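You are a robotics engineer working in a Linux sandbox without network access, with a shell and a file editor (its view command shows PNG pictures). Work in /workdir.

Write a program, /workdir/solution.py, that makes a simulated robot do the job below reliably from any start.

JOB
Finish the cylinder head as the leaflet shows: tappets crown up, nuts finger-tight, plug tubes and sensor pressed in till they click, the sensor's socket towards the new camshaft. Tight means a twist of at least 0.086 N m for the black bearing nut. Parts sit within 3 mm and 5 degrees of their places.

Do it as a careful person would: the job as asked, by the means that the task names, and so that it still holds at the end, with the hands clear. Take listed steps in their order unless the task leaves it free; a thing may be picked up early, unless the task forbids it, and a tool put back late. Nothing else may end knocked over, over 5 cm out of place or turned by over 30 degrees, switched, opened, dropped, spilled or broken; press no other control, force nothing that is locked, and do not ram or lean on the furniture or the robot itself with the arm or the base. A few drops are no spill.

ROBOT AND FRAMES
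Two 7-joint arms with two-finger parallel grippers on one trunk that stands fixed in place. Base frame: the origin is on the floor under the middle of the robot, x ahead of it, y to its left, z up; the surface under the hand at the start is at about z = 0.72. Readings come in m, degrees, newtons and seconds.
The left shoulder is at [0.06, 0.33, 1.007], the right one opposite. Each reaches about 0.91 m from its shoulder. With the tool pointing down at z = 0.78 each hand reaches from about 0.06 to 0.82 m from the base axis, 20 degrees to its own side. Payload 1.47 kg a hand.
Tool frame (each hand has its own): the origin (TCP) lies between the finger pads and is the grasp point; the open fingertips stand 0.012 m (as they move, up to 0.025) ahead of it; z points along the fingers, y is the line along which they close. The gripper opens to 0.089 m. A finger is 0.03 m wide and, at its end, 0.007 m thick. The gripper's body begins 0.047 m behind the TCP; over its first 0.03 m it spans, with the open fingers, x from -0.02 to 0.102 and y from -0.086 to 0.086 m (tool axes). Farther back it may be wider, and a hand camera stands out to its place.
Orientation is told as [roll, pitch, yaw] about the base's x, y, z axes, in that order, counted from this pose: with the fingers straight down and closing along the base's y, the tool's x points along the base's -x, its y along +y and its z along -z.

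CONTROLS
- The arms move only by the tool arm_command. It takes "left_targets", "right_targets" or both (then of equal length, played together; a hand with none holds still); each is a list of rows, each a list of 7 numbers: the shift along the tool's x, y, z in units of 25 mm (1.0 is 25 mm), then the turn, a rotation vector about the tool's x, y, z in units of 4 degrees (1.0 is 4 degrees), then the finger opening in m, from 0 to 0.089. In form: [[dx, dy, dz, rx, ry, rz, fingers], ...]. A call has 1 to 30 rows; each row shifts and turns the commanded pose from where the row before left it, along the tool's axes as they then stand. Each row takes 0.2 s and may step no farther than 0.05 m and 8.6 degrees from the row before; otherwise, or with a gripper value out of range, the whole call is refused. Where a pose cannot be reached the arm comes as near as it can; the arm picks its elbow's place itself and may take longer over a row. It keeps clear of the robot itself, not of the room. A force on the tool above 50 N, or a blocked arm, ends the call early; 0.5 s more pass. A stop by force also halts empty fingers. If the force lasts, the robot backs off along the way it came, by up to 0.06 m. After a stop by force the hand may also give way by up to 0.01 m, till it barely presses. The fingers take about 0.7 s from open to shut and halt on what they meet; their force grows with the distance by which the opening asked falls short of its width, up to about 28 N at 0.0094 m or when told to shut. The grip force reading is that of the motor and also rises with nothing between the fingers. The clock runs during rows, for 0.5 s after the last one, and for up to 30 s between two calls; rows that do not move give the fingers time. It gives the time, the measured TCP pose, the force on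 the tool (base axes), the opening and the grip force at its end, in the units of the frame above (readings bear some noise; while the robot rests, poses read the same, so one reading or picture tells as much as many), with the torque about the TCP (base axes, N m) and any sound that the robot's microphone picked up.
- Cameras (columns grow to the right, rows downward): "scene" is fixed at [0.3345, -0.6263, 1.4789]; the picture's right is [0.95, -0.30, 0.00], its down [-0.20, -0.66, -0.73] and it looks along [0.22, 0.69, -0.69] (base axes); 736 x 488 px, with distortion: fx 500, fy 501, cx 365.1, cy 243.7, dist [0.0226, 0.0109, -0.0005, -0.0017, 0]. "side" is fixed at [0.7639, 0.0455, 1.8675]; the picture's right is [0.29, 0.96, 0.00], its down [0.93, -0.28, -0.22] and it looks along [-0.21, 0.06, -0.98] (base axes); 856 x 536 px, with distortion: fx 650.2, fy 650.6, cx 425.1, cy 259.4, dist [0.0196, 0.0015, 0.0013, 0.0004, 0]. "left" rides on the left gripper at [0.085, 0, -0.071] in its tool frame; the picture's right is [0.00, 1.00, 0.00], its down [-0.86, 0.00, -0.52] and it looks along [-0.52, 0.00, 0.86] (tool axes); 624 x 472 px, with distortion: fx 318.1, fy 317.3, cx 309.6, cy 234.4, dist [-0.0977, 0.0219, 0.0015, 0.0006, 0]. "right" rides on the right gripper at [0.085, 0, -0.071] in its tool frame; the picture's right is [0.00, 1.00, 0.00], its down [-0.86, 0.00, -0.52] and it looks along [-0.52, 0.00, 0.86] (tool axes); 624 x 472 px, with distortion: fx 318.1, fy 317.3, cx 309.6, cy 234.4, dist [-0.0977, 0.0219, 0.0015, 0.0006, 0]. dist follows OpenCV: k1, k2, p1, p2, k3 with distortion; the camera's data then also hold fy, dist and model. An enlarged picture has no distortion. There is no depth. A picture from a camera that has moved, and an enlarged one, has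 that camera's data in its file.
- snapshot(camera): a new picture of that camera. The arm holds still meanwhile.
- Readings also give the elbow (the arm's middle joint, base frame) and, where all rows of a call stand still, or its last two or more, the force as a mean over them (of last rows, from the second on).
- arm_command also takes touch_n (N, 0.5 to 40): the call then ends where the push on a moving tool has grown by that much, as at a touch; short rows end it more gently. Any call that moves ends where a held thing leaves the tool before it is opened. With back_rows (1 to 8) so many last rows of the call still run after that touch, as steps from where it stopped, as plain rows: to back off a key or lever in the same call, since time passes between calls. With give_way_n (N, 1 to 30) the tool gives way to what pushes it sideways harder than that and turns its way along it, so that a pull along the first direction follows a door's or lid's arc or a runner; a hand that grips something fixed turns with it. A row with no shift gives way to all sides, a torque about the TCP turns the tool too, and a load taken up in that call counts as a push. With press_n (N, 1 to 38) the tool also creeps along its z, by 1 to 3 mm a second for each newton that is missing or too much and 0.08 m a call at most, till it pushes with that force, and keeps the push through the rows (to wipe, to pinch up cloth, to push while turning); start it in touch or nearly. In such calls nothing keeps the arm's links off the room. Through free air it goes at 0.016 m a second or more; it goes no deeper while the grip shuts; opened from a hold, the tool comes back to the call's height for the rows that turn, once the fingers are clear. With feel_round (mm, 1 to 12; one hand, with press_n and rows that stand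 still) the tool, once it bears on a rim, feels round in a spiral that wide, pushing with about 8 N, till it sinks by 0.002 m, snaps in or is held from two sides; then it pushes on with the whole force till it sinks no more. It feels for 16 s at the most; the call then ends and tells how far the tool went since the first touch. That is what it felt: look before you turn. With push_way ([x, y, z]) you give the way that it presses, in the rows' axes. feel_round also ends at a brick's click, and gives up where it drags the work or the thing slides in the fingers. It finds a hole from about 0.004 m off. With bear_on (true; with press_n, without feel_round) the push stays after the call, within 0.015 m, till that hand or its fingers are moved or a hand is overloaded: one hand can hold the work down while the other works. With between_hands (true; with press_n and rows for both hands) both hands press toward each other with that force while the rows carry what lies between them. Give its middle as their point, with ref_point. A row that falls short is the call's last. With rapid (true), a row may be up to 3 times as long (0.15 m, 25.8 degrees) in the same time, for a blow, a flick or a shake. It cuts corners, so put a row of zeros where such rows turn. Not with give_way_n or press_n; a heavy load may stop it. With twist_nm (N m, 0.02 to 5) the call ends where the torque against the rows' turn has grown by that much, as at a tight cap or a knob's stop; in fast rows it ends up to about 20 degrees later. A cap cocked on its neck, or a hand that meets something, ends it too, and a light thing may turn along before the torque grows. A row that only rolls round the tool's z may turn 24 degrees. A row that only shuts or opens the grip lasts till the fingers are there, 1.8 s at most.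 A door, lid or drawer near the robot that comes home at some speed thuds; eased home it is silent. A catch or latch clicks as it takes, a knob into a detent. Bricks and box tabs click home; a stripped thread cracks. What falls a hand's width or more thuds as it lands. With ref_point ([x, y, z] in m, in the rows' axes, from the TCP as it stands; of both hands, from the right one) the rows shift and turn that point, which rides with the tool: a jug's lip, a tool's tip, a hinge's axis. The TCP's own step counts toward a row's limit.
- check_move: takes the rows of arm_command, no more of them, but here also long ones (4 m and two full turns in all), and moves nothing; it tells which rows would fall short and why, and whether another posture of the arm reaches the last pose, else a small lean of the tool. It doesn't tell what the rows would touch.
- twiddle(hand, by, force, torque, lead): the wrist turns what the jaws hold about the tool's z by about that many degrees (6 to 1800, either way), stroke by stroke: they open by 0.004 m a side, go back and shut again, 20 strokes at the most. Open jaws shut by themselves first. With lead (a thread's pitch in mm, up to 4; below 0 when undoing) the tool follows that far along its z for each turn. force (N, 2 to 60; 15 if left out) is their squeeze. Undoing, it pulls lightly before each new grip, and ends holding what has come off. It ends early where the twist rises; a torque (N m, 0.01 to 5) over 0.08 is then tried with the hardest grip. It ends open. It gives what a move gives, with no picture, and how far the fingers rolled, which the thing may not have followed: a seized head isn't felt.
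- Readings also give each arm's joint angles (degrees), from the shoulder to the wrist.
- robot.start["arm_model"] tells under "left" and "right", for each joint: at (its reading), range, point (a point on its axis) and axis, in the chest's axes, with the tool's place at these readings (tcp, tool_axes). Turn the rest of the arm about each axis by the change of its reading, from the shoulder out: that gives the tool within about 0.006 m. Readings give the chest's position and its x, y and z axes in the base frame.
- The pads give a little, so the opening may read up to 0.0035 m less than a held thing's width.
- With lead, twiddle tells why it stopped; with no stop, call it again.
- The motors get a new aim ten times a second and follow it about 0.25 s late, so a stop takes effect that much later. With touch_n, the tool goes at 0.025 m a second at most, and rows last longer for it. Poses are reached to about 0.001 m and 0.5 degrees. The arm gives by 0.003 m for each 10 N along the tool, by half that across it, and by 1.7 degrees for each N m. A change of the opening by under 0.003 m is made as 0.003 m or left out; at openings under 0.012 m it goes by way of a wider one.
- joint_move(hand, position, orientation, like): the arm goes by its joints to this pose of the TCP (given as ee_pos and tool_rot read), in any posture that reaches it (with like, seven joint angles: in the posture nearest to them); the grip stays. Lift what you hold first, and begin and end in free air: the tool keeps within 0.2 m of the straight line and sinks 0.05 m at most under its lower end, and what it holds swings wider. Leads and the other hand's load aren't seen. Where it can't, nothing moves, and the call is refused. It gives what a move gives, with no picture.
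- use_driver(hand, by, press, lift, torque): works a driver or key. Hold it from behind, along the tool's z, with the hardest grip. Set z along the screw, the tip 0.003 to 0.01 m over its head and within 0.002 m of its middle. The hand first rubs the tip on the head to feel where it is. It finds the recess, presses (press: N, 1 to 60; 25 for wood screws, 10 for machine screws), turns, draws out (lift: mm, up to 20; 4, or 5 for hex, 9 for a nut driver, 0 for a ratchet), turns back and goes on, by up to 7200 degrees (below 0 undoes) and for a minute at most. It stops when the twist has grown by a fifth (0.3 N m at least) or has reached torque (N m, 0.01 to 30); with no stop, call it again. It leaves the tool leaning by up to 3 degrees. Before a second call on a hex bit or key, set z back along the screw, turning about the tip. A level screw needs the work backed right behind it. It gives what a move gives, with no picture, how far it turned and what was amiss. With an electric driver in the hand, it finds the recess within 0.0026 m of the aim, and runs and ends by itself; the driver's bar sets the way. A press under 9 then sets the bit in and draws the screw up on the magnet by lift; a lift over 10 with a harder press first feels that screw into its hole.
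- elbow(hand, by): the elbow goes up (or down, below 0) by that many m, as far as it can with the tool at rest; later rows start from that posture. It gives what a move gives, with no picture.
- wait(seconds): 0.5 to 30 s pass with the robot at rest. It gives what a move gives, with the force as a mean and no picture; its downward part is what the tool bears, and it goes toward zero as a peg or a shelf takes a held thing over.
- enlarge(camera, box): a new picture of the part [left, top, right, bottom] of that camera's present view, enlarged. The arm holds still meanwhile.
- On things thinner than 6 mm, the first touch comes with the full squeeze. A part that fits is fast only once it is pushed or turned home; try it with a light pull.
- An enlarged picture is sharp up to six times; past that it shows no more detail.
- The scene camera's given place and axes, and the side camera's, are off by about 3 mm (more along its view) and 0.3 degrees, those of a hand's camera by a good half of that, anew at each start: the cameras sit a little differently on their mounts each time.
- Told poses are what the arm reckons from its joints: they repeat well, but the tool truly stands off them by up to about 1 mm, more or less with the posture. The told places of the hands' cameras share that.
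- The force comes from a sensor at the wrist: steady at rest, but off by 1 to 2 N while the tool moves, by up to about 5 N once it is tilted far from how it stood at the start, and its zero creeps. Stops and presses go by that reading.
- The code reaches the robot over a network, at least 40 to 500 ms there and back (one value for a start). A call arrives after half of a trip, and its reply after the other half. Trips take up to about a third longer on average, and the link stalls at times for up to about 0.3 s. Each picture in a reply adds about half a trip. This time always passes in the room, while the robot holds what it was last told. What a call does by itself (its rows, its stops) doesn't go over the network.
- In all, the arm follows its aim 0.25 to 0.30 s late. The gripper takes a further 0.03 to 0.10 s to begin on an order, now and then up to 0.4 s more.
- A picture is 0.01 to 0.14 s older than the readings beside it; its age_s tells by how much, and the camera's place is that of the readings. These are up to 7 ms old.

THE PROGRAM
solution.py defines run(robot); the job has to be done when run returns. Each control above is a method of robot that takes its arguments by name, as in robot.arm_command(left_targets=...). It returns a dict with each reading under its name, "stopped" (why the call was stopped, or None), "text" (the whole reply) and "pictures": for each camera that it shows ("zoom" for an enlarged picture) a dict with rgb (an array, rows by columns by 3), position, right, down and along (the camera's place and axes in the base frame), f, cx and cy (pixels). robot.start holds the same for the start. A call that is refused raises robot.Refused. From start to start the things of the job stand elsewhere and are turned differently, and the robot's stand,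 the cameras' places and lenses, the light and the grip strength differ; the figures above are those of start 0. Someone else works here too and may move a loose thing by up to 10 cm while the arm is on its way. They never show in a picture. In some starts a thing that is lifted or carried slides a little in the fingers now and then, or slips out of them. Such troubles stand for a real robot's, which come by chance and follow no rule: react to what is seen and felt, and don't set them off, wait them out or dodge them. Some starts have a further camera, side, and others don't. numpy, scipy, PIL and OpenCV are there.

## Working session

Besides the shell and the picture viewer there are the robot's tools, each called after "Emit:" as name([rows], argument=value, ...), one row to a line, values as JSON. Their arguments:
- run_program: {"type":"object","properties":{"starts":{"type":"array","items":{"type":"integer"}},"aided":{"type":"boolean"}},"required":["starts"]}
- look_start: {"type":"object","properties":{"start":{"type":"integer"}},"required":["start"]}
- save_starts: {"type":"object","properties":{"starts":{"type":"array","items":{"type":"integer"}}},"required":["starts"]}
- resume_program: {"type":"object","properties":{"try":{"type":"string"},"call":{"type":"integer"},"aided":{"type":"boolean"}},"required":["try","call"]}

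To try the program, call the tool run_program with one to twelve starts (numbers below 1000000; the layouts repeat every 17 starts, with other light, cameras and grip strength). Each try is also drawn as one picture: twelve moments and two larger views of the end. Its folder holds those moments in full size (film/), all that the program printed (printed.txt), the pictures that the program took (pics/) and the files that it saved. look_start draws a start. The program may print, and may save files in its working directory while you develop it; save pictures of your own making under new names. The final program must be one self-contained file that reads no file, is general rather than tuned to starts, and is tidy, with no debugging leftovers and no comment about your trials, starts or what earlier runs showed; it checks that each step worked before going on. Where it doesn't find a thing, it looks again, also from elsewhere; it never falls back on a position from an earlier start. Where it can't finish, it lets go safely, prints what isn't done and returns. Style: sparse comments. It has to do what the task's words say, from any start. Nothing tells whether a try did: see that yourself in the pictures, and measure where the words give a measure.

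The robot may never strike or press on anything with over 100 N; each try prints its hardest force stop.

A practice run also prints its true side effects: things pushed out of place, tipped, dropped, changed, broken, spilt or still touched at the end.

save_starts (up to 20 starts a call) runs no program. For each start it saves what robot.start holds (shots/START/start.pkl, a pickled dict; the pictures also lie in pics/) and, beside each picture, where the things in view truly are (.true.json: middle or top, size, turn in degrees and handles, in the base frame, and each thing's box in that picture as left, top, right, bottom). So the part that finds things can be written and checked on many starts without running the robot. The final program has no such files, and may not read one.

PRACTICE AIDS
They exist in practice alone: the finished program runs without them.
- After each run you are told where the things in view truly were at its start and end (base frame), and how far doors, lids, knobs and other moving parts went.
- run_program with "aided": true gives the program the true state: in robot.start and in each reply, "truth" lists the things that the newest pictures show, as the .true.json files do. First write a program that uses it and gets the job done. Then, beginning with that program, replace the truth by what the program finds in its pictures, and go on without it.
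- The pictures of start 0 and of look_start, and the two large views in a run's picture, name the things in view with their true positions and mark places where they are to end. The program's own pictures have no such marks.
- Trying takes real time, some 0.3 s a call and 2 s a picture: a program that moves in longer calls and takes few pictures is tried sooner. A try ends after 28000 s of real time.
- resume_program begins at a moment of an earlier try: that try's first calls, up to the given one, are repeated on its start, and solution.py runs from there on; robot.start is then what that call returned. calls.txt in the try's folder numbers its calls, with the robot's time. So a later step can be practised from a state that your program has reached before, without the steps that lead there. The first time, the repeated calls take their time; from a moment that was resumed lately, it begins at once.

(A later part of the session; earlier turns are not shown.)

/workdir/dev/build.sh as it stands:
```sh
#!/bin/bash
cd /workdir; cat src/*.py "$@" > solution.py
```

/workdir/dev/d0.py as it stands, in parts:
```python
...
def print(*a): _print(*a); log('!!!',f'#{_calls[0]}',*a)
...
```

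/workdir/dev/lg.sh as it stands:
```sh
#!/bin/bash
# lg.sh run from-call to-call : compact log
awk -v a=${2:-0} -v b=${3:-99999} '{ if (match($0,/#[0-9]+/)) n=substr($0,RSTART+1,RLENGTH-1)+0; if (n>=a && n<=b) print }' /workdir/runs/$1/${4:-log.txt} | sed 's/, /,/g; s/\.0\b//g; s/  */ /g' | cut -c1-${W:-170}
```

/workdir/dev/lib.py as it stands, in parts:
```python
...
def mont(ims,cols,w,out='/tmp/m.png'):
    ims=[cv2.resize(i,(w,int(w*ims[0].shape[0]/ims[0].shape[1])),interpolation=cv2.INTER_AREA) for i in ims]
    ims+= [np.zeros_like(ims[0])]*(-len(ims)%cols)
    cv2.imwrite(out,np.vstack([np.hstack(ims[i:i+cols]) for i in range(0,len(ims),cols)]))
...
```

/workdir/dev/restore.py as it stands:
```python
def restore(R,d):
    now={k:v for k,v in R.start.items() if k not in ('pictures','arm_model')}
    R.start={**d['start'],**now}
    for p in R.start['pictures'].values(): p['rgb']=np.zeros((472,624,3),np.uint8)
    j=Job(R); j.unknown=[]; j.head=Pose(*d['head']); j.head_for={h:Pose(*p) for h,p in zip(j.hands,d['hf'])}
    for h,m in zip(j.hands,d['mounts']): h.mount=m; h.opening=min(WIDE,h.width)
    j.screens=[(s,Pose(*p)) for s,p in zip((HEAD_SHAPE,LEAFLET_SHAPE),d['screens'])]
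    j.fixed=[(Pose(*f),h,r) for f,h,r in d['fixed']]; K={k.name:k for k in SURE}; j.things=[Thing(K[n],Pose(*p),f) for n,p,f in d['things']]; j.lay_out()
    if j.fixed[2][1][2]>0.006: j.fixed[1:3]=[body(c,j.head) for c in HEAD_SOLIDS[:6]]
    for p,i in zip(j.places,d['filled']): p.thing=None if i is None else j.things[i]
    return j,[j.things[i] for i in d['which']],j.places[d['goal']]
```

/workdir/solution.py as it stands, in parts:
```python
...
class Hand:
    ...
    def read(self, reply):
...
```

```bash
cd /workdir; dev/build.sh dev/d0.py; python3 -c "import ast;ast.parse(open('solution.py').read())"; python3 -m pyflakes solution.py 2>/dev/null | head; cat src/40_cell.py
```

```text
# ---------------------------------------------------------------- the workplace

HEAD_SOLIDS = ([brick((-110.5, 89.5), (-150, 150), (0, DECK - 0.5)), brick((-105, 89.5), (-171, 171), (0, 5))]
               + [post(6.5, 5, 10.5, x, y, 12) for x in (-95, 79) for y in (-161, 161)]
               + [brick(INLET + vec(*xs), (y - 8, y + 8), (DECK, top))
                  for y in SADDLES for xs, top in (((-30, -12), 95), ((-12, 12), 83), ((12, 30), 95))]
               + [brick((24, 84), (y - 8, y + 8), (DECK, 116)) for y in SADDLES]
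               + [post(4, 95, 128.6, *at, 12) for at in STUDS] + [post(8, 116, 127, *at, 12) for at in EXHAUST_STUDS])
EXHAUST_CAM = [lying(post(*size, 54, 95, 16)) for size in ((12, -140, 160), (27, 157, 166), *[(20, y - 6, y + 6) for _, y in BORES])]
HEAD_SHAPE = Shape(HEAD_SOLIDS + EXHAUST_CAM, DECK_SHAPE.rims + [(ring(14.8, DECK, *at), Z) for at in BORES], 100)
LEAFLET_SLOPE = 59.7
LEAFLET_SHAPE = Shape([brick((-2, 305), (-213, 213), (-12, 2))], spacing=500)
NEAR_EDGE, FAR_EDGE, SIDE_EDGE = -0.265, 0.435, 0.65
ALL_YAWS = np.arange(0, 360, 20)
COUNT = {CAMSHAFT: 1, SENSOR: 1, BLOCK: 1, TUBE: 3, TAPPET: 6, CAP: 3, NUT: 6}
SURE = {CAMSHAFT: 0.28, SENSOR: 0.33, BLOCK: 0.42, TUBE: 0.33, TAPPET: 0.45, CAP: 0.42, NUT: 0.4}


class Thing:
    def __init__(self, kind, pose, fitted=False):
        self.kind, self.pose, self.fitted = kind, pose, fitted

    @property
    def middle(self):
        return self.pose @ self.kind.middle

    def overlaps(self, bodies, share=0.3):
        return clearance(placed(self.kind.balls * [1, 1, 1, share], self.pose)[None], bodies)[0] < 0

    def bodies(self):
        return [(roller if self.kind is CAMSHAFT else body)(corners / MM, self.pose) for corners in self.kind.shape.solids]


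class Cell:
    """What is known about the bench, and the ways of looking at it."""

    def __init__(self, robot):
        self.robot = robot
        self.left, self.right = self.hands = Hand(robot, "left"), Hand(robot, "right")
        self.head = Pose([0.6, 0, BENCH])
        self.head_for = {}
        self.things, self.screens, self.mistaken = [], [], {}
        self.doubt, self.dice = 0, np.random.default_rng(0)
        self.fixed = [body(brick((-200, 170), (-500, 500), (0, 730)))]
        self.unknown = [body(brick((250, 1200), (-900, 900), (600, 900))), body(brick((750, 1200), (-900, 900), (600, 1020)))]

    def obstacles(self, without=(), floor=True):
        bench = [body(brick((-900, 900), (-900, 900), (-100, 0)), self.head)] * floor
        return self.fixed + self.unknown + bench + [b for t in self.things if t not in without for b in t.bodies()]

    def parking(self, hand):
        middle = self.head_for.get(self.right, Pose([0, -0.1, 0])).p[1]
        return Pose([0.33, max(0.36, middle + 0.45), 1.13] if hand is self.left else [0.27, -0.56, 1.13], tool_axes(180))

    def other(self, hand):
        return self.right if hand is self.left else self.left

    def parked_arm(self, hand):
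        pose = self.parking(hand)
        return hand.bodies(pose, hand.chain.solve(pose[None])[0][0])

    def travel(self, hand, goal):
        if norm(hand.aim.p - goal.p) < 0.0005 and angle_between(hand.aim.R, goal.R) < 0.2:
            return True
        other = self.other(hand)
        bodies = self.obstacles([hand.held]) + other.bodies(other.pose, other.q)
        if rows := hand.held and plan_carry(hand, goal, bodies):
            done = hand.glide(rows)
        elif route := plan_route(hand, goal, bodies):
            rise, legs, fall = route
            done = hand.follow(rise) and all(map(hand.cross, legs)) and hand.follow(fall)
        else:
            return False
        if not done or norm(hand.pose.p - goal.p) > 0.01:
            raise Trouble(f"the {hand.side} arm was stopped on its way")
        return True

    def go(self, hand, pose):
        """Takes the hand to the pose, after the other one has made room."""
        other = self.other(hand)
        if not self.travel(other, self.parking(other)):
            raise Trouble(f"no clear way for the {other.side} arm")
        if not (self.travel(hand, pose) or self.travel(hand, self.parking(hand)) and self.travel(hand, pose)):
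            raise Trouble(f"no clear way for the {hand.side} arm")

    def vantage(self, hand, target, offset, yaws=ALL_YAWS):
        """The tool pose for a look at the target from as near the offset as the arm can, and its cost."""
        pulls, turns = [a.ravel() for a in np.meshgrid(np.arange(0, 0.4, 0.02), yaws)]
        eyes = target + offset + pulls[:, None] * unit((hand.chain.shoulder - target) * [1, 1, 0])
        R = aligning(tool_axes(turns) @ SIGHT, unit(target - eyes)) @ tool_axes(turns)
        poses = Pose(eyes - R @ LENS.p, R)
        q, slack = hand.chain.solve(poses)
        room = clearance(hand.balls(poses, q), self.obstacles([hand.held]) + self.parked_arm(self.other(hand)))
        hidden = HEAD_SHAPE.hides(self.head.inv @ eyes, self.head.inv @ (target + 0.001 * Z)) if self.screens else 0
        costs = 20 * pulls + 0.1 * np.abs(q[:, 6] - hand.q[6]) + 5 * hidden + 100 * ((slack < 4) | (room < 0.03))
        return poses[costs.argmin()], costs.min()

    def nearest_hands(self, target):
        return sorted(self.hands, key=lambda hand: norm(hand.chain.shoulder - target) + 0.1 * norm(hand.pose.p - target))

    def look(self, target, offset, points, hands=None, yaws=ALL_YAWS):
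        """A list with one picture of the points, or with none if no camera gets there."""
        for hand, turns in itertools.product(hands or self.nearest_hands(target), (yaws, ALL_YAWS)):
            pose, cost = self.vantage(hand, target, offset, turns)
            if cost < 50:
                try:
                    self.go(hand, pose)
                    return [enlarged(hand, points, self.screens)]
                except Trouble as trouble:
                    print(f"Looking from elsewhere: {trouble}.")
        return []

    def find_head(self):
        for hand in (self.right, self.left):
            hand.swing(self.parking(hand))
        for x, y in ((0.57, 0), (0.6, 0.2), (0.6, -0.2), (0.45, 0)):
            target = vec(x, y, DECK_LEVEL)
            views = self.look(target, 0.46 * Z, around(target, 0.26), self.hands[::1 if y > 0 else -1])
            poses = search(views, DECK_SHAPE, rest(0), np.arange(-30, 31, 1.5), target - 0.3, target + 0.3,
                           DECK_LEVEL + 0.002, 1.5 * MM, most=5)
            fits = [refine(views, DECK_SHAPE, pose) for pose in poses]
            self.head, quality = max(fits, key=lambda fit: fit[1], default=(self.head, 0))
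            if quality > 0.6:
                break
        else:
            raise Trouble("the cylinder head was not found")
        self.unknown = [body(brick((-270, 440), (-650, 650), (0, 66)), self.head),
                        body(brick((160, 440), (-650, 650), (0, 160)), self.head),
                        body(brick((240, 440), (-650, 650), (0, 290)), self.head)]
        for hand in (self.right, self.left):
            self.calibrate(hand)
        self.head = self.head_for[self.right].towards(self.head_for[self.left], 0.5)
        self.head.p[2] = BENCH
        walls = [brick((-900, 900), (SIDE_EDGE / MM, 900), (0, 1500)), brick((FAR_EDGE / MM, 900), (-900, 900), (0, 1500))]
        self.fixed += [body(corners, self.head) for corners in HEAD_SOLIDS + walls]
        self.fixed += [roller(corners, self.head) for corners in EXHAUST_CAM]
        self.screens.append((HEAD_SHAPE, self.head))

    def calibrate(self, hand):
        """Finds how the camera sits on the hand, from views of the deck from all sides."""
        target, views = self.head @ vec(-0.002, 0.04, DECK * MM), []
        corners = self.head @ (np.array([(x, y, DECK) for x in (-42, 38) for y in (-97, 142)]) * MM)
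        for yaw, height in ((270, 0.24), (180, 0.33), (90, 0.24), (180, 0.22), (30, 0.27), (330, 0.27)):
            if self.vantage(hand, target, height * Z, yaw + vec(0, -15, 15))[1] < 50:
                views += self.look(target, height * Z, corners, [hand], yaw + vec(0, -15, 15))
        for view in views:
            view.screens.append((HEAD_SHAPE, self.head))
        mount, place = freedoms((1.5,) * 3, (0.2,) * 3), freedoms((3, 3, 0.3), (0, 0, 0.5))

        def model(x, view):
            return self.head.varied(x[6:] @ place), view.told @ Pose().varied(x[:6] @ mount)
        x, quality = adjust(views, DECK_SHAPE, model, 10, 0.003)
        if quality < 0.5:
            raise Trouble(f"the {hand.side} camera does not show the deck clearly")
        hand.mount, self.head_for[hand] = x[:6] @ mount, self.head.varied(x[6:] @ place)

    def find_furniture(self, views, low, high):
        """The leaflet and the wooden rests."""
        plan = Plan(views, low, high, BENCH, 2 * MM)
        warmth = [np.where(seen, (image[..., 0] + 5) / (image[..., 2] + 5), np.nan) for image, seen in plan.layers]
        usual = [np.nanmedian(w[(plan.grid[..., 0] < self.head.p[0] + 0.15)]) if np.isfinite(w).any() else 1 for w in warmth]
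        paper = np.any([w > 1.2 * min(np.nanmedian(usual), 0.85) for w in warmth], axis=0).astype(np.float32)
        paper *= plan.grid[..., 0] > self.head.p[0] + 0.105
        inside = np.array([(x, y, 0) for x in (3, 9, 20) for y in range(-205, 206, 10)]) * MM
        outside = np.array([(-x, y, 0) for x in (3, 9) for y in range(-205, 206, 20)]
                           + [(5, s * y, 0) for s in (-1, 1) for y in range(216, 250, 3)]) * MM
        yaws = np.arange(-30, 31)
        scores = (plan.gather(itertools.repeat(paper), inside @ rot(Z, yaw).T)
                  - plan.gather(itertools.repeat(paper), outside @ rot(Z, yaw).T) for yaw in yaws)
        for at, k in plan.peaks(scores, 0.45, 0.1)[:1]:
            board = Pose(at, rot(Z, yaws[k]) @ rot(Y, -LEAFLET_SLOPE))
            self.fixed += [body(LEAFLET_SHAPE.solids[0] / MM, board),
                           body(brick((0, 170), (-213, 213), (0, 15)), Pose(at, rot(Z, yaws[k])))]
            self.screens.append((LEAFLET_SHAPE, board))
            self.unknown = []
        for view in views:
            view.screens += self.screens[1:]
        plan = Plan(views, low, high, BENCH + 0.012, 2 * MM)
        wood = cv2.morphologyEx(plan.where(is_wood), cv2.MORPH_OPEN, np.ones((2, 2)))
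        count, labels = cv2.connectedComponents(cv2.dilate(wood, np.ones((19, 19))).astype(np.uint8))
        for label in range(1, count):
            points = plan.grid[(labels == label) & (wood > 0)][:, :2].astype(np.float32)
            (x, y), sides, yaw = cv2.minAreaRect(points)
            if 0.1 < max(sides) < 0.3 and 0.03 < min(sides) < 0.1:
                frame = Pose([x, y, BENCH], rot(Z, yaw + 90 * (sides[0] > sides[1])))
                w, n = min(sides) / 2 / MM + 1, max(sides) / 2 / MM + 1
                self.fixed += [body(brick((-w, w), *sizes), frame) for sizes in
                               (((-n, n), (0, 12)), ((-n, 24 - n), (0, 34)), ((n - 24, n), (0, 34)))]

    def loose(self, kind):
        return [thing for thing in self.things if thing.kind is kind and not thing.fitted]

    def missing(self, kind):
        return COUNT[kind] - sum(thing.kind is kind for thing in self.things)

    def confirm(self, views):
        """Forgets the loose things that the pictures should show and do not."""
        for thing in [thing for thing in self.things if not thing.fitted and thing.pose.p[2] < BENCH + 0.068]:
            corners = around(thing.middle, 0.6 * thing.kind.radius)
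            clear = [view for view in views if view.shows(corners).all()
                     and Edges(view, thing.kind.shape, thing.pose, MM).share > 0.7]
            if clear and max(refine([view], thing.kind.shape, thing.pose)[1] for view in clear) < 0.55 * SURE[thing.kind]:
                self.things.remove(thing)

    def is_free(self, thing):
        """Whether a loose part can be there at all."""
        at = self.head.inv @ thing.middle
        taken = [b for other in self.things if other is not thing for b in other.bodies()]
        taken += self.fixed * (thing.kind is not CAMSHAFT)
        return at[0] > NEAR_EDGE - 0.005 and abs(at[1]) < SIDE_EDGE and at[2] > 0.002 and not thing.overlaps(taken)

    def close_views(self, thing, hands=None):
        """Pictures of a part from above and from two sides."""
        at, far = thing.middle, 0.21 + 0.9 * thing.kind.radius
        corners, hands = around(at, thing.kind.radius + 0.015), hands or self.nearest_hands(at)
        views = self.look(at, far * Z, corners, hands)
        offsets = rot(Z, heading(thing.pose.R[:, 2]) + np.arange(0, 360, 30)) @ rot(Y, 40) @ (far * Z)
        costs = np.array([self.vantage(hands[0], at, offset)[1] for offset in offsets])
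        costs += 1.5 * np.abs(np.sin(np.radians(np.arange(0, 360, 30))))
        for _ in range(2):
            best = offsets[costs.argmin()]
            views += self.look(at, best, corners, hands)
            costs += 20 * np.maximum(0, 0.3 + unit(offsets[:, :2]) @ unit(best[:2]))
        for view in views:
            view.screens = view.screens[:1] + self.screens_for(thing)
        return views

    def examine(self, thing):
        """Makes out how a part lies. False if it is not there."""
        kind, views, at = thing.kind, self.close_views(thing), thing.middle
        size, starts = kind.radius + 0.015, [thing.pose]
        for lie in kind.lies:
            lie = lie.moved(DECK * MM * Z * (at[2] > DECK_LEVEL))
            starts += [pose for _, pose in spot(views[:1], kind, lie, at - size, at + size, 2)]
        fits = [refine(views, kind.shape, pose, free, 0.004) + (free is TUMBLE,)
                for start in starts for pose in start @ kind.doubts for free in (SLIDE, TUMBLE)]
        if kind is CAMSHAFT:
            best = max(fits, key=lambda fit: fit[1])[0]
            fits += [refine(views, kind.shape, best @ Pose(R=rot(Y, roll)), TUMBLE, 0.004) + (True,) for roll in range(0, 360, 20)]
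        fits = [(quality - 0.04 * tilted, pose) for pose, quality, tilted in fits if kind.looks_right(views, pose)]
        quality, thing.pose = max(fits, key=lambda fit: fit[0], default=(0, thing.pose))
        if kind is TAPPET:
            thing.pose = right_way_round(views, thing.pose)
        return quality > SURE[kind]

    def recognise(self, views, low, high, closely=True):
        """Looks for the missing things in the pictures, kind by kind: as they usually lie, or closely and in every way."""
        self.confirm(views)
        for view in views:
            view.screens += [(thing.kind.shape, thing.pose) for thing in self.things]
        for kind in filter(self.missing, COUNT):
            lies = kind.lies[:None if closely else 1 + (kind in (SENSOR, CAMSHAFT))]
            fits = [fit for lie in lies for fit in spot(views, kind, lie, low, high)]
            deck = np.maximum(low, self.head.p - [0.13, 0.16, 0]), np.minimum(high, self.head.p + [0.11, 0.16, 0])
            if closely and np.all((deck[1] - deck[0])[:2] > 2 * kind.radius):
                fits += [fit for lie in kind.rests for fit in spot(views, kind, lie.moved(DECK * MM * Z), *deck, 12)]
            larger = [b for other in self.things for b in other.bodies()] + self.fixed * (kind is NUT and not closely)
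            fits = [(quality - 0.17 * Thing(kind, pose).overlaps(larger, 1.1), Thing(kind, pose)) for quality, pose in fits]
            doubted = self.mistaken.setdefault(kind, [])
            most = len(doubted) + 3
            for quality, thing in sorted(fits, key=lambda fit: -fit[0]):
                if self.missing(kind) and quality > SURE[kind] * (0.85 if closely else 1) and self.is_free(thing) \
                        and len(doubted) < most and all(norm(thing.middle - at) > 0.008 for at in doubted):
                    at = thing.middle
                    if not closely and kind is not CAMSHAFT or self.examine(thing) and self.is_free(thing):
                        self.things.append(thing)
                        for view in views:
                            view.screens.append((kind.shape, thing.pose))
                    else:
                        doubted.append(at)

    def survey(self, offset=0.0):
        """Looks over the whole bench."""
        views, first = [], not self.things
        for x, y in ((-0.12, 0.37), (0.17, 0.37), (0.17, 0), (0.17, -0.37), (-0.12, -0.37), (-0.12, 0)):
            target = self.head @ vec(x - offset, y + offset, 0.01)
            corners = target + np.array([(a, b, 0) for a in (-0.16, 0.16) for b in (-0.21, 0.21)])
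            views += self.look(target, 0.49 * Z, corners, yaws=vec(180, 170, 190, 0, 10, 350))
        low, high = self.head.p + [NEAR_EDGE - 0.015, -0.6, 0], self.head.p + [0.36, 0.6, 0]
        if first:
            self.find_furniture(views, low, high)
        self.recognise(views, low, high, closely=not first)

    def take_stock(self):
        for offset in (0.0, 0.06, -0.05):
            if any(map(self.missing, COUNT)):
                self.survey(offset)

    def rescan(self, point, radius):
        """Looks afresh round a point."""
        target = vec(*point[:2], BENCH + 0.01)
        if np.all(np.abs(self.head.inv @ target)[:2] < [0.115, 0.15]):
            target[2] = DECK_LEVEL + 0.01
        views = self.look(target, min(0.2 + radius, 0.45) * Z, around(target, radius))
        self.recognise(views, target - radius, target + radius)

    def find_again(self, thing):
        """Looks for a thing round its last known place, then farther and farther away."""
        self.things, self.mistaken = [other for other in self.things if other is not thing], {}
        for radius in (0.05, 0.14):
            if self.missing(thing.kind):
                self.rescan(thing.middle, radius + thing.kind.radius)
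        if self.missing(thing.kind):
            self.survey()

    def screens_for(self, *without):
        return self.screens + [(t.kind.shape, t.pose) for t in self.things if t not in without]
```

Emit:
run_program(starts=[51,54,56,61])

```text
start 51: the program ran to its end; ended at 2726 s after 960 calls; force stops 0; side effects: none; picture: runs/032_start51/film.png
truly, at the start (base frame, m): bucket tappet middle [0.551, 0.371, 0.732], turned -92.0 degrees; bucket tappet middle [0.365, 0.243, 0.732], turned 175.0 degrees; bucket tappet middle [0.746, 0.244, 0.732], turned 95.0 degrees; bucket tappet middle [0.394, 0.46, 0.732], turned 145.0 degrees; bucket tappet middle [0.499, 0.54, 0.732], turned -16.0 degrees; bucket tappet middle [0.627, 0.373, 0.732], turned -67.0 degrees; inlet camshaft middle [0.427, 0.161, 0.75], turned -90.0 degrees; bearing cap middle [0.539, -0.276, 0.73], turned 63.0 degrees; bearing cap middle [0.635, -0.236, 0.73], turned -14.0 degrees; bearing cap middle [0.391, -0.237, 0.73], turned -176.0 degrees; black bearing nut middle [0.394, -0.154, 0.725], turned 113.0 degrees; black bearing nut middle [0.757, 0.013, 0.725], turned -6.0 degrees; plug tube middle [0.74, 0.352, 0.733], turned 116.0 degrees; black bearing nut middle [0.577, -0.104, 0.725], turned 177.0 degrees; black bearing nut middle [0.724, -0.077, 0.725], turned -116.0 degrees; plug tube middle [0.851, 0.461, 0.733], turned -117.0 degrees
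truly, at the end (base frame, m): bucket tappet middle [0.548, 0.089, 0.788], turned -33.0 degrees; bucket tappet middle [0.548, 0.043, 0.788], turned -125.0 degrees; bucket tappet middle [0.548, 0.207, 0.788], turned 35.0 degrees; bucket tappet middle [0.548, 0.17, 0.788], turned 131.0 degrees; bucket tappet middle [0.549, 0.253, 0.788], turned -43.0 degrees; bucket tappet middle [0.548, 0.125, 0.788], turned 113.0 degrees; inlet camshaft middle [0.548, 0.161, 0.815], turned -90.0 degrees; bearing cap middle [0.548, 0.149, 0.826], turned 90.0 degrees; bearing cap middle [0.548, 0.067, 0.826], turned 90.0 degrees; bearing cap middle [0.549, 0.229, 0.826], turned 90.0 degrees; black bearing nut middle [0.527, 0.148, 0.841], turned -104.0 degrees; black bearing nut middle [0.569, 0.23, 0.841], turned 134.0 degrees; plug tube middle [0.615, 0.066, 0.808], turned 16.0 degrees; black bearing nut middle [0.527, 0.066, 0.841], turned -46.0 degrees; black bearing nut middle [0.569, 0.066, 0.841], turned -47.0 degrees; plug tube middle [0.615, 0.23, 0.808], turned 57.0 degrees

start 54: the program ran to its end; ended at 2590 s after 968 calls; force stops 0; side effects: none; picture: runs/032_start54/film.png
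truly, at the start (base frame, m): bucket tappet middle [0.604, 0.324, 0.732], turned -109.0 degrees; bucket tappet middle [0.514, 0.571, 0.732], turned 118.0 degrees; bucket tappet middle [0.506, 0.411, 0.732], turned 59.0 degrees; bucket tappet middle [0.411, 0.35, 0.732], turned -45.0 degrees; bucket tappet middle [0.492, 0.499, 0.732], turned 167.0 degrees; bucket tappet middle [0.308, 0.383, 0.732], turned 32.0 degrees; inlet camshaft middle [0.327, 0.111, 0.75], turned -90.0 degrees; bearing cap middle [0.512, -0.3, 0.73], turned -174.0 degrees; bearing cap middle [0.563, -0.118, 0.73], turned -160.0 degrees; bearing cap middle [0.655, 0.034, 0.73], turned 50.0 degrees; black bearing nut middle [0.665, -0.273, 0.725], turned -51.0 degrees; black bearing nut middle [0.59, -0.236, 0.725], turned 136.0 degrees; plug tube middle [0.775, 0.389, 0.733], turned 154.0 degrees; black bearing nut middle [0.376, -0.12, 0.725], turned -102.0 degrees; black bearing nut middle [0.352, -0.157, 0.725], turned 87.0 degrees; plug tube middle [0.631, 0.412, 0.733], turned 128.0 degrees
truly, at the end (base frame, m): bucket tappet middle [0.448, 0.039, 0.788], turned 69.0 degrees; bucket tappet middle [0.448, 0.157, 0.788], turned 101.0 degrees; bucket tappet middle [0.448, 0.075, 0.788], turned -123.0 degrees; bucket tappet middle [0.448, -0.007, 0.788], turned 140.0 degrees; bucket tappet middle [0.448, 0.121, 0.788], turned 148.0 degrees; bucket tappet middle [0.448, 0.203, 0.788], turned -29.0 degrees; inlet camshaft middle [0.448, 0.111, 0.815], turned -90.0 degrees; bearing cap middle [0.448, 0.016, 0.826], turned -90.0 degrees; bearing cap middle [0.448, 0.179, 0.826], turned 90.0 degrees; bearing cap middle [0.448, 0.097, 0.826], turned 90.0 degrees; black bearing nut middle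 [0.469, 0.18, 0.841], turned 133.0 degrees; black bearing nut middle [0.427, 0.18, 0.841], turned -45.0 degrees; plug tube middle [0.515, 0.18, 0.808], turned 167.0 degrees; black bearing nut middle [0.427, 0.098, 0.841], turned 74.0 degrees; black bearing nut middle [0.469, 0.098, 0.841], turned -107.0 degrees; plug tube middle [0.515, 0.098, 0.808], turned 15.0 degrees

start 56: the program ran to its end; ended at 3293 s after 1103 calls; force stops 0; side effects: none; picture: runs/032_start56/film.png
truly, at the start (base frame, m): bucket tappet middle [0.617, 0.19, 0.732], turned -87.0 degrees; bucket tappet middle [0.383, 0.204, 0.732], turned 64.0 degrees; bucket tappet middle [0.569, 0.195, 0.732], turned -92.0 degrees; bucket tappet middle [0.337, 0.145, 0.732], turned 6.0 degrees; bucket tappet middle [0.716, 0.111, 0.732], turned 175.0 degrees; bucket tappet middle [0.405, 0.143, 0.732], turned 104.0 degrees; inlet camshaft middle [0.327, -0.089, 0.75], turned -90.0 degrees; bearing cap middle [0.672, -0.066, 0.73], turned 53.0 degrees; bearing cap middle [0.658, -0.19, 0.73], turned -35.0 degrees; bearing cap middle [0.373, -0.32, 0.73], turned 55.0 degrees; black bearing nut middle [0.437, -0.439, 0.725], turned 137.0 degrees; black bearing nut middle [0.393, -0.494, 0.725], turned -169.0 degrees; plug tube middle [0.64, 0.336, 0.733], turned -39.0 degrees; black bearing nut middle [0.472, -0.32, 0.725], turned 75.0 degrees; black bearing nut middle [0.372, -0.428, 0.725], turned 41.0 degrees; plug tube middle [0.639, 0.038, 0.733], turned -154.0 degrees
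truly, at the end (base frame, m): bucket tappet middle [0.448, -0.043, 0.788], turned -72.0 degrees; bucket tappet middle [0.448, -0.125, 0.788], turned -176.0 degrees; bucket tappet middle [0.448, -0.079, 0.788], turned -142.0 degrees; bucket tappet middle [0.448, -0.161, 0.788], turned 123.0 degrees; bucket tappet middle [0.448, 0.003, 0.788], turned -165.0 degrees; bucket tappet middle [0.448, -0.207, 0.788], turned -121.0 degrees; inlet camshaft middle [0.448, -0.089, 0.815], turned -90.0 degrees; bearing cap middle [0.448, -0.019, 0.826], turned 90.0 degrees; bearing cap middle [0.448, -0.102, 0.826], turned 90.0 degrees; bearing cap middle [0.448, -0.184, 0.826], turned -90.0 degrees; black bearing nut middle [0.469, -0.184, 0.841], turned -105.0 degrees; black bearing nut middle [0.469, -0.102, 0.841], turned 14.0 degrees; plug tube middle [0.515, -0.02, 0.808], turned 165.0 degrees; black bearing nut middle [0.427, -0.184, 0.841], turned -105.0 degrees; black bearing nut middle [0.427, -0.02, 0.841], turned -105.0 degrees; plug tube middle [0.515, -0.184, 0.808], turned 45.0 degrees
Trying again: the camshaft does not go into its place.
Trying again: the left arm was stopped on its way.
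Looking from elsewhere: the left arm was stopped on its way.
Trying again: a camshaft slipped out of the fingers.
Trying again: the fingers did not close well on the nut.
Trying again: the left arm was stopped on its way.

start 61: the program ran to its end; ended at 2985 s after 1140 calls; force stops 0; side effects: none; picture: runs/032_start61/film.png
truly, at the start (base frame, m): bucket tappet middle [0.566, 0.397, 0.732], turned 75.0 degrees; bucket tappet middle [0.877, 0.171, 0.732], turned -43.0 degrees; bucket tappet middle [0.493, 0.346, 0.732], turned -151.0 degrees; bucket tappet middle [0.541, 0.513, 0.732], turned 160.0 degrees; bucket tappet middle [0.803, 0.119, 0.732], turned 52.0 degrees; bucket tappet middle [0.573, 0.286, 0.732], turned -87.0 degrees; inlet camshaft middle [0.427, 0.061, 0.75], turned -90.0 degrees; bearing cap middle [0.488, -0.13, 0.73], turned 164.0 degrees; bearing cap middle [0.478, -0.425, 0.73], turned 94.0 degrees; bearing cap middle [0.442, -0.14, 0.73], turned 167.0 degrees; black bearing nut middle [0.402, -0.253, 0.725], turned -53.0 degrees; black bearing nut middle [0.692, -0.178, 0.725], turned -75.0 degrees; plug tube middle [0.367, 0.223, 0.733], turned 96.0 degrees; black bearing nut middle [0.563, -0.293, 0.725], turned 152.0 degrees; black bearing nut middle [0.389, -0.189, 0.725], turned 51.0 degrees; plug tube middle [0.649, 0.366, 0.733], turned 49.0 degrees
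truly, at the end (base frame, m): bucket tappet middle [0.548, 0.153, 0.788], turned 77.0 degrees; bucket tappet middle [0.548, 0.107, 0.788], turned 95.0 degrees; bucket tappet middle [0.548, -0.011, 0.788], turned 34.0 degrees; bucket tappet middle [0.548, 0.025, 0.788], turned 157.0 degrees; bucket tappet middle [0.548, 0.07, 0.788], turned -23.0 degrees; bucket tappet middle [0.548, -0.057, 0.788], turned -26.0 degrees; inlet camshaft middle [0.548, 0.061, 0.815], turned -90.0 degrees; bearing cap middle [0.548, 0.129, 0.826], turned 90.0 degrees; bearing cap middle [0.548, 0.048, 0.826], turned -90.0 degrees; bearing cap middle [0.548, -0.034, 0.826], turned -90.0 degrees; black bearing nut middle [0.527, 0.048, 0.841], turned 75.0 degrees; black bearing nut middle [0.569, -0.034, 0.841], turned -47.0 degrees; plug tube middle [0.615, 0.048, 0.808], turned 164.0 degrees; black bearing nut middle [0.569, 0.048, 0.841], turned -48.0 degrees; black bearing nut middle [0.527, -0.034, 0.841], turned -163.0 degrees; plug tube middle [0.615, -0.034, 0.808], turned -123.0 degrees
Trying again: the fingers did not close well on the tappet.
Trying again: a tappet slipped out of the fingers.
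Trying again: a sensor slipped out of the fingers.
Trying again: a camshaft slipped out of the fingers.
Trying again: a bearing cap slipped out of the fingers.
```

```bash
cd /workdir; python3 dev/sum.py 032 | cut -c1-1000
```

```text
032_start51 <aft z1.0> 0r 1l 2l 3lf 4l 5l 6rv 6rf 7l 8r 9r 10l 11r 12r 13r 14l 15l 16l 17lv 17lv 17l 18lv 18l 19lv 19lv 19l {END 960 T1978}
032_start54 <aft z1.0> 0l 1l 2l 3l 4lff 5l 6rvf 6rf 7r 8r 9l 10lv 10l 11r 12l 13l<#606 q0.59 [0.4,-0.4,-0.8] [-11.3,-4.6]> 14l 15r 16r 17lv 17l 18lv 18l 19lv 19lv 19l {END 968 T1923}
032_start56 <aft z0.99> 0r {REFUSED joint_move it found no way there; nothing moved} 1r 2r 3l 4l 5l 6rv 6rv 6r 7rffffffff {#404 the camshaft does not go into its place.}<aft z0.93> 7r {#433 the left arm was stopped on its way.} {#438 Looking from elsewhere: the left arm was stopped on its way.}<aft z0.92> 7l {#455 a camshaft slipped}<aft z1.0> 7r<#501 q0.64 [0.2,0.5,0.8] [-0.2,-2.4]> 8r 9r 10r 11r 12r 13r {#684 the fingers did not close well on the nut.}<nut z1.0> 13r 14r 15r 16l 17lv 17l 18lv {#945 the left arm was stopped on its way.}<ube z0.02> 18lv 18l 19lv 19l {END 1102 T2459}
032_start61 <aft z1.0> 0l 1lf 2l {#143 the fingers did not close well on the tappet.}<pet z1.0> 2l {#163 a tappet slipped}<pet z0.0> 2l 3l 4lv 4l 5lv 5lv<pet z1.0> 5l 6rv {#390 a sensor slipped}<sor z0.0> 6rv 6rv 6r 7r {#504 a camshaft slipped}<aft z0.98> 7r<#553 q0.69 [-0.2,-0.1,0.9] [-0.1,-3.0]> 8r {#561 a bearing cap slipped}<cap z1.0> 8rf 9r 10l 11l 12r 13l 14r 15r 16r 17lv 17l 18rv 18l 19lv 19l {END 1140 T2226}
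```

```bash
cd /workdir; grep -n '!!!' runs/032_start56/log.txt | cut -c1-160; grep -n 'CAMSHAFT' runs/032_start56/log.txt | cut -c1-220
```

```text
96:!!! #404 Trying again: the camshaft does not go into its place.
104:!!! #433 Trying again: the left arm was stopped on its way.
106:!!! #438 Looking from elsewhere: the left arm was stopped on its way.
113:!!! #455 Trying again: a camshaft slipped out of the fingers.
171:!!! #684 Trying again: the fingers did not close well on the nut.
236:!!! #945 Trying again: the left arm was stopped on its way.
68:#326 CAMSHAFT 7 right cost 9.4 from [326.9, -89.7, 751.0] grasp [-2.5, 27.0, 15.6] [127.3, 127.3, 0.0]  plan 1s T657
102:#432 CAMSHAFT 7 right cost 15.9 from [453.3, 113.1, 740.8] grasp [-2.5, 27.0, 18.6] [127.3, 127.3, 0.0]  plan 1s T907
109:#442 CAMSHAFT 7 left cost 16.7 from [453.6, 113.1, 740.8] grasp [-2.5, 27.0, 21.6] [127.3, 127.3, 0.0]  plan 0s T979
116:#464 CAMSHAFT 7 right cost 14.1 from [507.2, 113.9, 740.8] grasp [-2.5, 27.0, 18.6] [127.3, 127.3, 0.0]  plan 1s T1045
```

```bash
cd /workdir; sed -n 68,125p runs/032_start56/log.txt | cut -c1-210; sed -n 232,240p runs/032_start56/log.txt | cut -c1-200
```

```text
#326 CAMSHAFT 7 right cost 9.4 from [326.9, -89.7, 751.0] grasp [-2.5, 27.0, 15.6] [127.3, 127.3, 0.0]  plan 1s T657
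  #331 pick q=0.65 [0.2, 0.0, 0.1] [-0.1, -2.6, -0.0]
  #337 carry (14, 911.2, 806.2, 900.1)
  #340 grip q=0.53 q0=0.53 max=0.61 tool: [0.4, -2.1, 2.0] [-1.2, 0.2, 0.0] w30.0
  #340 carry (1, 902.1, 900.1, 902.1)
  #342 see_deck q=0.76 [0.0, 0.3, 0.2] [0.0, 0.0, -0.0]
  #351 lower [0.3, 0.2, 3.6] [0.0, 0.4, -5.6] True
     #352 arm_c r 2 {'press_n': 10, 'feel_round': 1.5} p[448.7, -74.6, 837.5] r[-1.6, -0.8, -89.4] F[-6.7, -3.0, 1.8] M[-0.16, 0.29, 0.11] w30.0 e1   
     #353 arm_c r 2 {'press_n': 10, 'feel_round': 4} p[447.5, -75.5, 837.8] r[-0.9, 0.4, -90.9] F[1.1, 11.6, -1.8] M[0.1, 0.1, 0.14] w30.0 e2   
  #355 carry (1, 902.1, 901.9, 902.1)
  #357 grip q=0.53 q0=0.25 max=0.53 tool: [1.5, -0.2, 0.4] [1.7, -7.9, -0.2] w30.0
  #357 carry (3, 903.9, 902.1, 903.9)
  #359 see_deck q=0.83 [-0.1, -0.0, 0.1] [0.0, 0.0, 0.0]
  #368 lower [0.0, 0.8, 5.1] [0.9, 0.2, -5.0] True
     #369 arm_c r 2 {'press_n': 10, 'feel_round': 1.5} p[447.7, -78.4, 840.2] r[0.1, 7.4, -89.5] F[-1.4, 0.4, 0.5] M[-0.08, 0.2, -0.07] w30.0 e4   
     #370 arm_c r 2 {'press_n': 10, 'feel_round': 4} p[447.7, -81.1, 840.5] r[0.3, 8.1, -90.2] F[1.7, 2.8, -4.4] M[-0.1, 0.07, 0.0] w30.0 e4   it sank and bears again, or is held from two sides
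  #372 carry (1, 903.9, 903.9, 903.9)
  #374 grip q=0.54 q0=0.54 max=0.54 tool: [-0.1, 0.1, -0.3] [0.9, -0.6, -0.0] w30.0
  #375 see_deck q=0.83 [0.1, -0.0, 0.1] [0.0, 0.0, -0.0]
  #384 lower [-0.5, -0.4, 4.4] [0.6, 0.7, -5.1] True
     #385 arm_c r 2 {'press_n': 10, 'feel_round': 1.5} p[446.8, -79.4, 840.1] r[1.7, 8.3, -90.0] F[1.3, -1.5, 1.6] M[-0.21, 0.11, 0.03] w30.0 e6   
     #386 arm_c r 2 {'press_n': 10, 'feel_round': 4} p[447.4, -81.3, 840.1] r[1.3, 8.8, -90.3] F[1.5, 2.9, -3.6] M[-0.06, 0.03, 0.0] w30.0 e6   it sank and bears again, or is held from two sides
  #388 carry (1, 903.8, 904.0, 903.8)
  #390 grip q=0.54 q0=0.54 max=0.54 tool: [0.0, 0.1, -0.1] [1.9, -0.5, -0.0] w30.0
  #391 see_deck q=0.82 [0.1, 0.0, 0.2] [0.0, 0.0, -0.0]
  #400 lower [0.5, -0.1, 4.7] [0.8, 1.0, -4.8] True
     #401 arm_c r 2 {'press_n': 10, 'feel_round': 1.5} p[447.0, -80.0, 840.3] r[2.9, 8.6, -90.7] F[-5.7, -1.5, 2.9] M[-0.15, 0.23, 0.35] w30.0 e7   
     #402 arm_c r 2 {'press_n': 10, 'feel_round': 4} p[445.4, -81.3, 840.4] r[5.1, 10.2, -92.1] F[4.7, 0.6, -1.7] M[-0.2, -0.04, 0.39] w30.4 e8   
!!! #404 Trying again: the camshaft does not go into its place.
  #404 carry (35, 921.3, 903.6, 801.6)
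  #409 grip q=0.55 q0=0.27 max=0.55 tool: [-0.3, -0.0, 1.7] [3.2, 9.5, 0.3] w30.0
  #417 lower [-0.2, -0.3, 1.4] [0.4, 0.8, -4.9] True
  #432 examine camshaft True [453.3, 113.1, 740.8] moved [0.1, -0.3, 0.0] z [-0.04, 0.37, 0.93] {1.0: 0.58, -0.5: 0.46, -1.0: 0.48, 0.0: 0.48, 0.5: 0.53} 3
  #432 seen [('mshaft', [453.3, 113.1, 740.8], 0.9)]
#432 CAMSHAFT 7 right cost 15.9 from [453.3, 113.1, 740.8] grasp [-2.5, 27.0, 18.6] [127.3, 127.3, 0.0]  plan 1s T907
     #433 joint l   p[334.1, 138.1, 973.1] r[-12.6, -20.1, 21.0] F[-0.3, 0.1, 0.7] M[0.0, 0.01, 0.01] w69.6 e3   the arm was blocked
!!! #433 Trying again: the left arm was stopped on its way.
     #438 joint l   p[334.0, 133.9, 972.3] r[-12.4, -21.2, 18.7] F[-0.4, 0.2, 0.9] M[-0.01, 0.01, 0.0] w69.6 e-0   the arm was blocked (forearm on something outside)
!!! #438 Looking from elsewhere: the left arm was stopped on its way.
  #442 examine camshaft True [453.6, 113.1, 740.8] moved [-0.2, 0.0, -0.1] z [-0.04, 0.38, 0.92] {1.0: 0.6, -0.5: 0.47, -1.0: 0.49, 0.0: 0.5, 0.5: 0.54} 3
  #442 seen [('mshaft', [453.6, 113.1, 740.8], 0.9)]
#442 CAMSHAFT 7 left cost 16.7 from [453.6, 113.1, 740.8] grasp [-2.5, 27.0, 21.6] [127.3, 127.3, 0.0]  plan 0s T979
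  #445 pick q=0.73 [-0.4, -0.0, 0.3] [1.5, 0.4, -0.0]
  #453 carry None
     #455 joint l   p[467.3, 122.4, 933.9] r[20.9, 3.2, 179.5] F[0.2, 0.2, -1.0] M[-0.09, 0.02, -0.02] w0.0 e0   the held thing left the tool
!!! #455 Trying again: a camshaft slipped out of the fingers.
  #464 examine camshaft True [507.2, 113.9, 740.8] moved [-0.1, -0.0, 0.0] z [-0.04, 0.0, 1.0] {1.0: 0.59, -0.5: 0.49, -1.0: 0.5, 0.5: 0.51, 0.0: 0.48} 3
  #464 seen [('mshaft', [507.2, 113.9, 740.8], 1.0)]
#464 CAMSHAFT 7 right cost 14.1 from [507.2, 113.9, 740.8] grasp [-2.5, 27.0, 18.6] [127.3, 127.3, 0.0]  plan 1s T1045
  #471 pick q=0.64 [-2.6, -1.3, -0.1] [4.1, -0.2, 0.2]
  #481 carry None
  #485 grip q=0.61 q0=0.26 max=0.61 tool: [0.3, -2.3, 2.8] [-11.9, 1.5, -0.0] w30.0
  #485 carry (4, 905.4, 903.2, 905.1)
  #487 see_deck q=0.71 [0.2, 0.4, 0.1] [0.0, 0.0, -0.0]
  #496 lower [-1.1, 0.3, 0.5] [1.1, 0.6, -6.0] True
  #501 sits q=0.64 [0.2, 0.5, 0.8] [-0.2, -2.4, 0.0]
#501 BEARING CAP 8 right cost 2.3 from [373.1, -320.4, 730.0] grasp [0.0, 0.0, 25.0] [127.3, 127.3, 0.0]  plan 2s T1082
  #507 pick q=0.81 [0.2, 0.7, 0.0] [0.0, 0.0, -0.1]
#929 PLUG TUBE 18 left cost 5.6 from [519.7, 208.9, 733.2] grasp [19.1, 0.0, 45.0] [-0.0, -120.0, -0.0] via plug tube [491.2, 197.7, 720.0] z1.0 drop0 drag0 plan 63s T2125
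  #934 pick q=0.51 [-4.3, -0.7, 0.0] [-0.0, -0.0, -0.9]
  #938 carry (52, 805.0, 792.4, 804.8)
     #945 arm_c l 10  p[502.3, 205.5, 795.2] r[11.3, 57.1, 73.8] F[0.1, 1.1, -3.3] M[-0.4, 0.25, 0.05] w24.8 e25   the arm was blocked (forearm on something outside)
!!! #945 Trying again: the left arm was stopped on its way.
  #945 carry (50, 804.0, 795.2, 792.3)
  #953 grip q=0.76 q0=0.76 max=0.76 tool: [0.2, -0.1, -1.0] [-0.0, -0.2, -0.0] w24.8
  #960 lower [0.1, 0.4, 0.8] [0.7, 0.0, -1.3] True
  #971 examine plug tube True [496.5, 197.8, 733.8] moved [-0.2, 0.0, 0.6] z [0.0, 1.0, 0.02] {0.0: 0.6} 3
```

```bash
cd /workdir/dev; rm -f /tmp/m.png; cat > a.py <<'E'
from lib import *
d='../runs/032_start56/'
import glob
print(sorted(os.listdir(d))[:5], os.listdir(d+'film'))
ims=[cv2.imread(d+f'o{n:04d}.jpg') for n in (331,340,357,374,409,485)]
mont(ims,3,620)
E
sed -n 1,60p lib.py | cut -c1-200; python3 a.py; W=170 ./lg.sh 032_start56 336 353 trace.txt
```

```text
import glob, json, sys, time, pickle, numpy as np, cv2
_src=''.join(open(f).read() for f in sorted(glob.glob('/workdir/src/*.py')))
exec(compile(_src,'solution.py','exec'))
np.set_printoptions(precision=2,suppress=True,linewidth=170)
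def load(f,mount=np.zeros(6)):
    j=json.load(open(f[:-4]+'.json')); j['rgb']=cv2.imread(f)[...,::-1].copy(); v=View(j,mount); v.name=f.split('/')[-1][:-4]; v.rgb=j['rgb']; return v
def draw(v,items,gain=1.0,up=1):
    im=np.ascontiguousarray(np.clip(255*(v.rgb[...,::-1]/255.)**(1/gain),0,255).astype(np.uint8))
    if up!=1: im=cv2.resize(im,None,fx=up,fy=up,interpolation=cv2.INTER_CUBIC)
    for it in items:
        sh,pose=it[:2]; P,_=sh.outline(pose,v.pose.p,v.screens)
        for u in (v.project(pose@P)+0.5)*up-0.5:
            if np.all(np.abs(u)<5000): cv2.circle(im,tuple(np.round(u*16).astype(int).tolist()),9,(0,255,0),-1,cv2.LINE_AA,4)
        if len(it)>2: cv2.putText(im,it[2],tuple((np.clip(v.project(pose.p),-999,2000)*up+[12,0]).astype(int).tolist()),0,0.45,(0,255,255),1)
    cv2.putText(im,v.name,(2,12),0,0.45,(255,255,0),1)
    return im
def mont(ims,cols,w,out='/tmp/m.png'):
    ims=[cv2.resize(i,(w,int(w*ims[0].shape[0]/ims[0].shape[1])),interpolation=cv2.INTER_AREA) for i in ims]
    ims+= [np.zeros_like(ims[0])]*(-len(ims)%cols)
    cv2.imwrite(out,np.vstack([np.hstack(ims[i:i+cols]) for i in range(0,len(ims),cols)]))
def centre(vs,z):
    v=vs[0]; r=v.pose.R@np.r_[((v.size-1)/2-v.centre)/v.focal,1]; return v.pose.p+r*(z-v.pose.p[2])/r[2]

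def mm(v): return np.round(np.asarray(v)*1000,1).tolist()
def dg(R): return np.round(np.degrees(rotvec(R)),1).tolist()
log=print
def blob(f):
    import os
    d=pickle.load(open(f,'rb')); d['start']['pictures']={}
    for side in ('left','right'):
        j=json.load(open(os.path.dirname(f)+f'/pics/000_{side}.json')) if 'lens' not in d else d['lens'][side]
        d['start']['pictures'][side]=j
    return d
exec(open('/workdir/dev/restore.py').read())
def state(f):
    d=blob(f); return restore(type('R',(),{'start':{}}),d)
def loadv(j,f,width=WIDE):
    v=load(f); tool=v.told@LENS.inv
    best=min(j.hands,key=lambda h:norm(h.chain.shoulder-v.told.p)); v=load(f,best.mount); v.screens=[(finger_shape(width),tool)]+j.screens; return v
def pics(R):
    calls=[int(l.split()[0]) for l in open(R+'/calls.txt') if 'enlarge' in l]
    fs=sorted(glob.glob(R+'/pics/*zoom.png'),key=lambda f:int(f.split('/')[-1].split('_')[0]))
    return dict(zip(calls[-len(fs):],fs))
def exam(f):
    d=pickle.load(open(f,'rb')); vs=[]
    for x in d['views']:
        v=View.__new__(View); v.__dict__.update(x); v.image=x['image'].astype(np.float32); v.told=Pose(*x['told']); v.pose=Pose(*x['pose'])
        v.screens=[(_shape(s),Pose(p,R)) for s,p,R in x['screens']]; v.rgb=v.image.astype(np.uint8); v.name=f[-8:-4]; vs.append(v)
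    return {k.name:k for k in COUNT}[d['kind']],vs,Pose(*d['start']),Pose(*d['pose'])
def _shape(s):
    return HEAD_SHAPE if len(s)==len(HEAD_SHAPE.solids) else Shape(s,spacing=100)
#336 arm_c r 1 p[325,-75.1,767.7] r[-4.3,-0.3,-90] F[-0.9,0,3] M[-0.11,0.09,0.05] w31.6 e4 
#337 arm_c r 4 p[325.4,-74.9,806.6] r[-4.3,-0.2,-90.1] F[0.7,0.5,-7.5] M[-0.01,0.08,0.02] w30.4 e4 
#338 arm_c r 10 p[410.4,-69,910.5] r[-1.6,0.1,-89.8] F[0.5,0.6,-7.8] M[-0.03,0.06,0.02] w30 e1 
#339 arm_c r 4 p[447.4,-75.4,899.9] r[0.2,-0.3,-89.8] F[0.6,0.6,-7.2] M[-0.04,0.07,0.01] w30 e0 
#341 arm_c r 1 p[449.3,-75.4,901.7] r[-1,-0.1,-89.8] F[0.3,0.8,-7.5] M[-0.07,0.04,0.01] w30 e0 
#343 arm_c r 1 p[448,-75.1,896.2] r[-1,-0.2,-89.8] F[0.2,0.6,-7.3] M[-0.04,0.02,0.01] w30 e0 
#344 arm_c r 2 {'touch_n': 5} p[448.2,-74.9,887.5] r[-1,-0.2,-89.8] F[0.5,0.4,-7.4] M[0,0.08,0.02] w30 e0 
#345 arm_c r 1 p[448.1,-75.2,888.4] r[-1.3,-0.5,-90.2] F[0.4,0.4,-7.4] M[0,0.04,0.02] w30 e0 
#346 arm_c r 1 p[447.9,-75.2,888] r[-0.9,-0.6,-89.7] F[0.5,0.5,-7.4] M[-0.02,0.07,0.01] w30 e0 
#347 arm_c r 1 p[447.9,-75.5,887.6] r[-0.9,-0.5,-90.3] F[0.4,0.4,-7.5] M[0,0.06,0.01] w30 e0 
#348 arm_c r 1 p[447.9,-74.8,887.7] r[-1.1,0,-90.1] F[-0.1,0.7,-7.6] M[-0.07,0.01,0.01] w30 e0 
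#349 arm_c r 1 p[448.1,-74.5,888] r[-1.1,0,-90] F[0.4,0.4,-7.4] M[-0.01,0.07,0.01] w30 e0 
#350 arm_c r 12 {'touch_n': 12} p[448.6,-74.6,839.6] r[-1.1,0,-90] F[0.4,0.4,-7.6] M[0,0.05,0.01] w30 e0 
#351 arm_c r 7 {'touch_n': 12} p[448.4,-74.8,837.5] r[-1.3,-0.3,-90] F[0,0.4,-5.6] M[-0.08,0.06,0.02] w30 e1 the force on the tool changed by as much as was asked
#352 arm_c r 2 {'press_n': 10,'feel_round': 1.5} p[448.7,-74.6,837.5] r[-1.6,-0.8,-89.4] F[-6.7,-3,1.8] M[-0.16,0.29,0.11] w30 e1 
#353 arm_c r 2 {'press_n': 10,'feel_round': 4} p[447.5,-75.5,837.8] r[-0.9,0.4,-90.9] F[1.1,11.6,-1.8] M[0.1,0.1,0.14] w30 e2 Traceback (most recent call last):
  File "/workdir/dev/a.py", line 4, in <module>
    print(sorted(os.listdir(d))[:5], os.listdir(d+'film'))
                 ^^
NameError: name 'os' is not defined. Did you forget to import 'os'?
```

```bash
cd /workdir/dev; sed -i '1s/import glob,/import os, glob,/' lib.py; python3 a.py
```

```text
['calls.txt', 'e0054.jpg', 'e0055.jpg', 'e0056.jpg', 'e0430.jpg'] ['06_920s.png', '01_55s.png', '09_2081s.png', '05_658s.png', '00_0s.png', '04_413s.png', '03_249s.png', '10_2690s.png', '07_1255s.png', '02_153s.png', '08_1603s.png', '11_3293s.png']
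```

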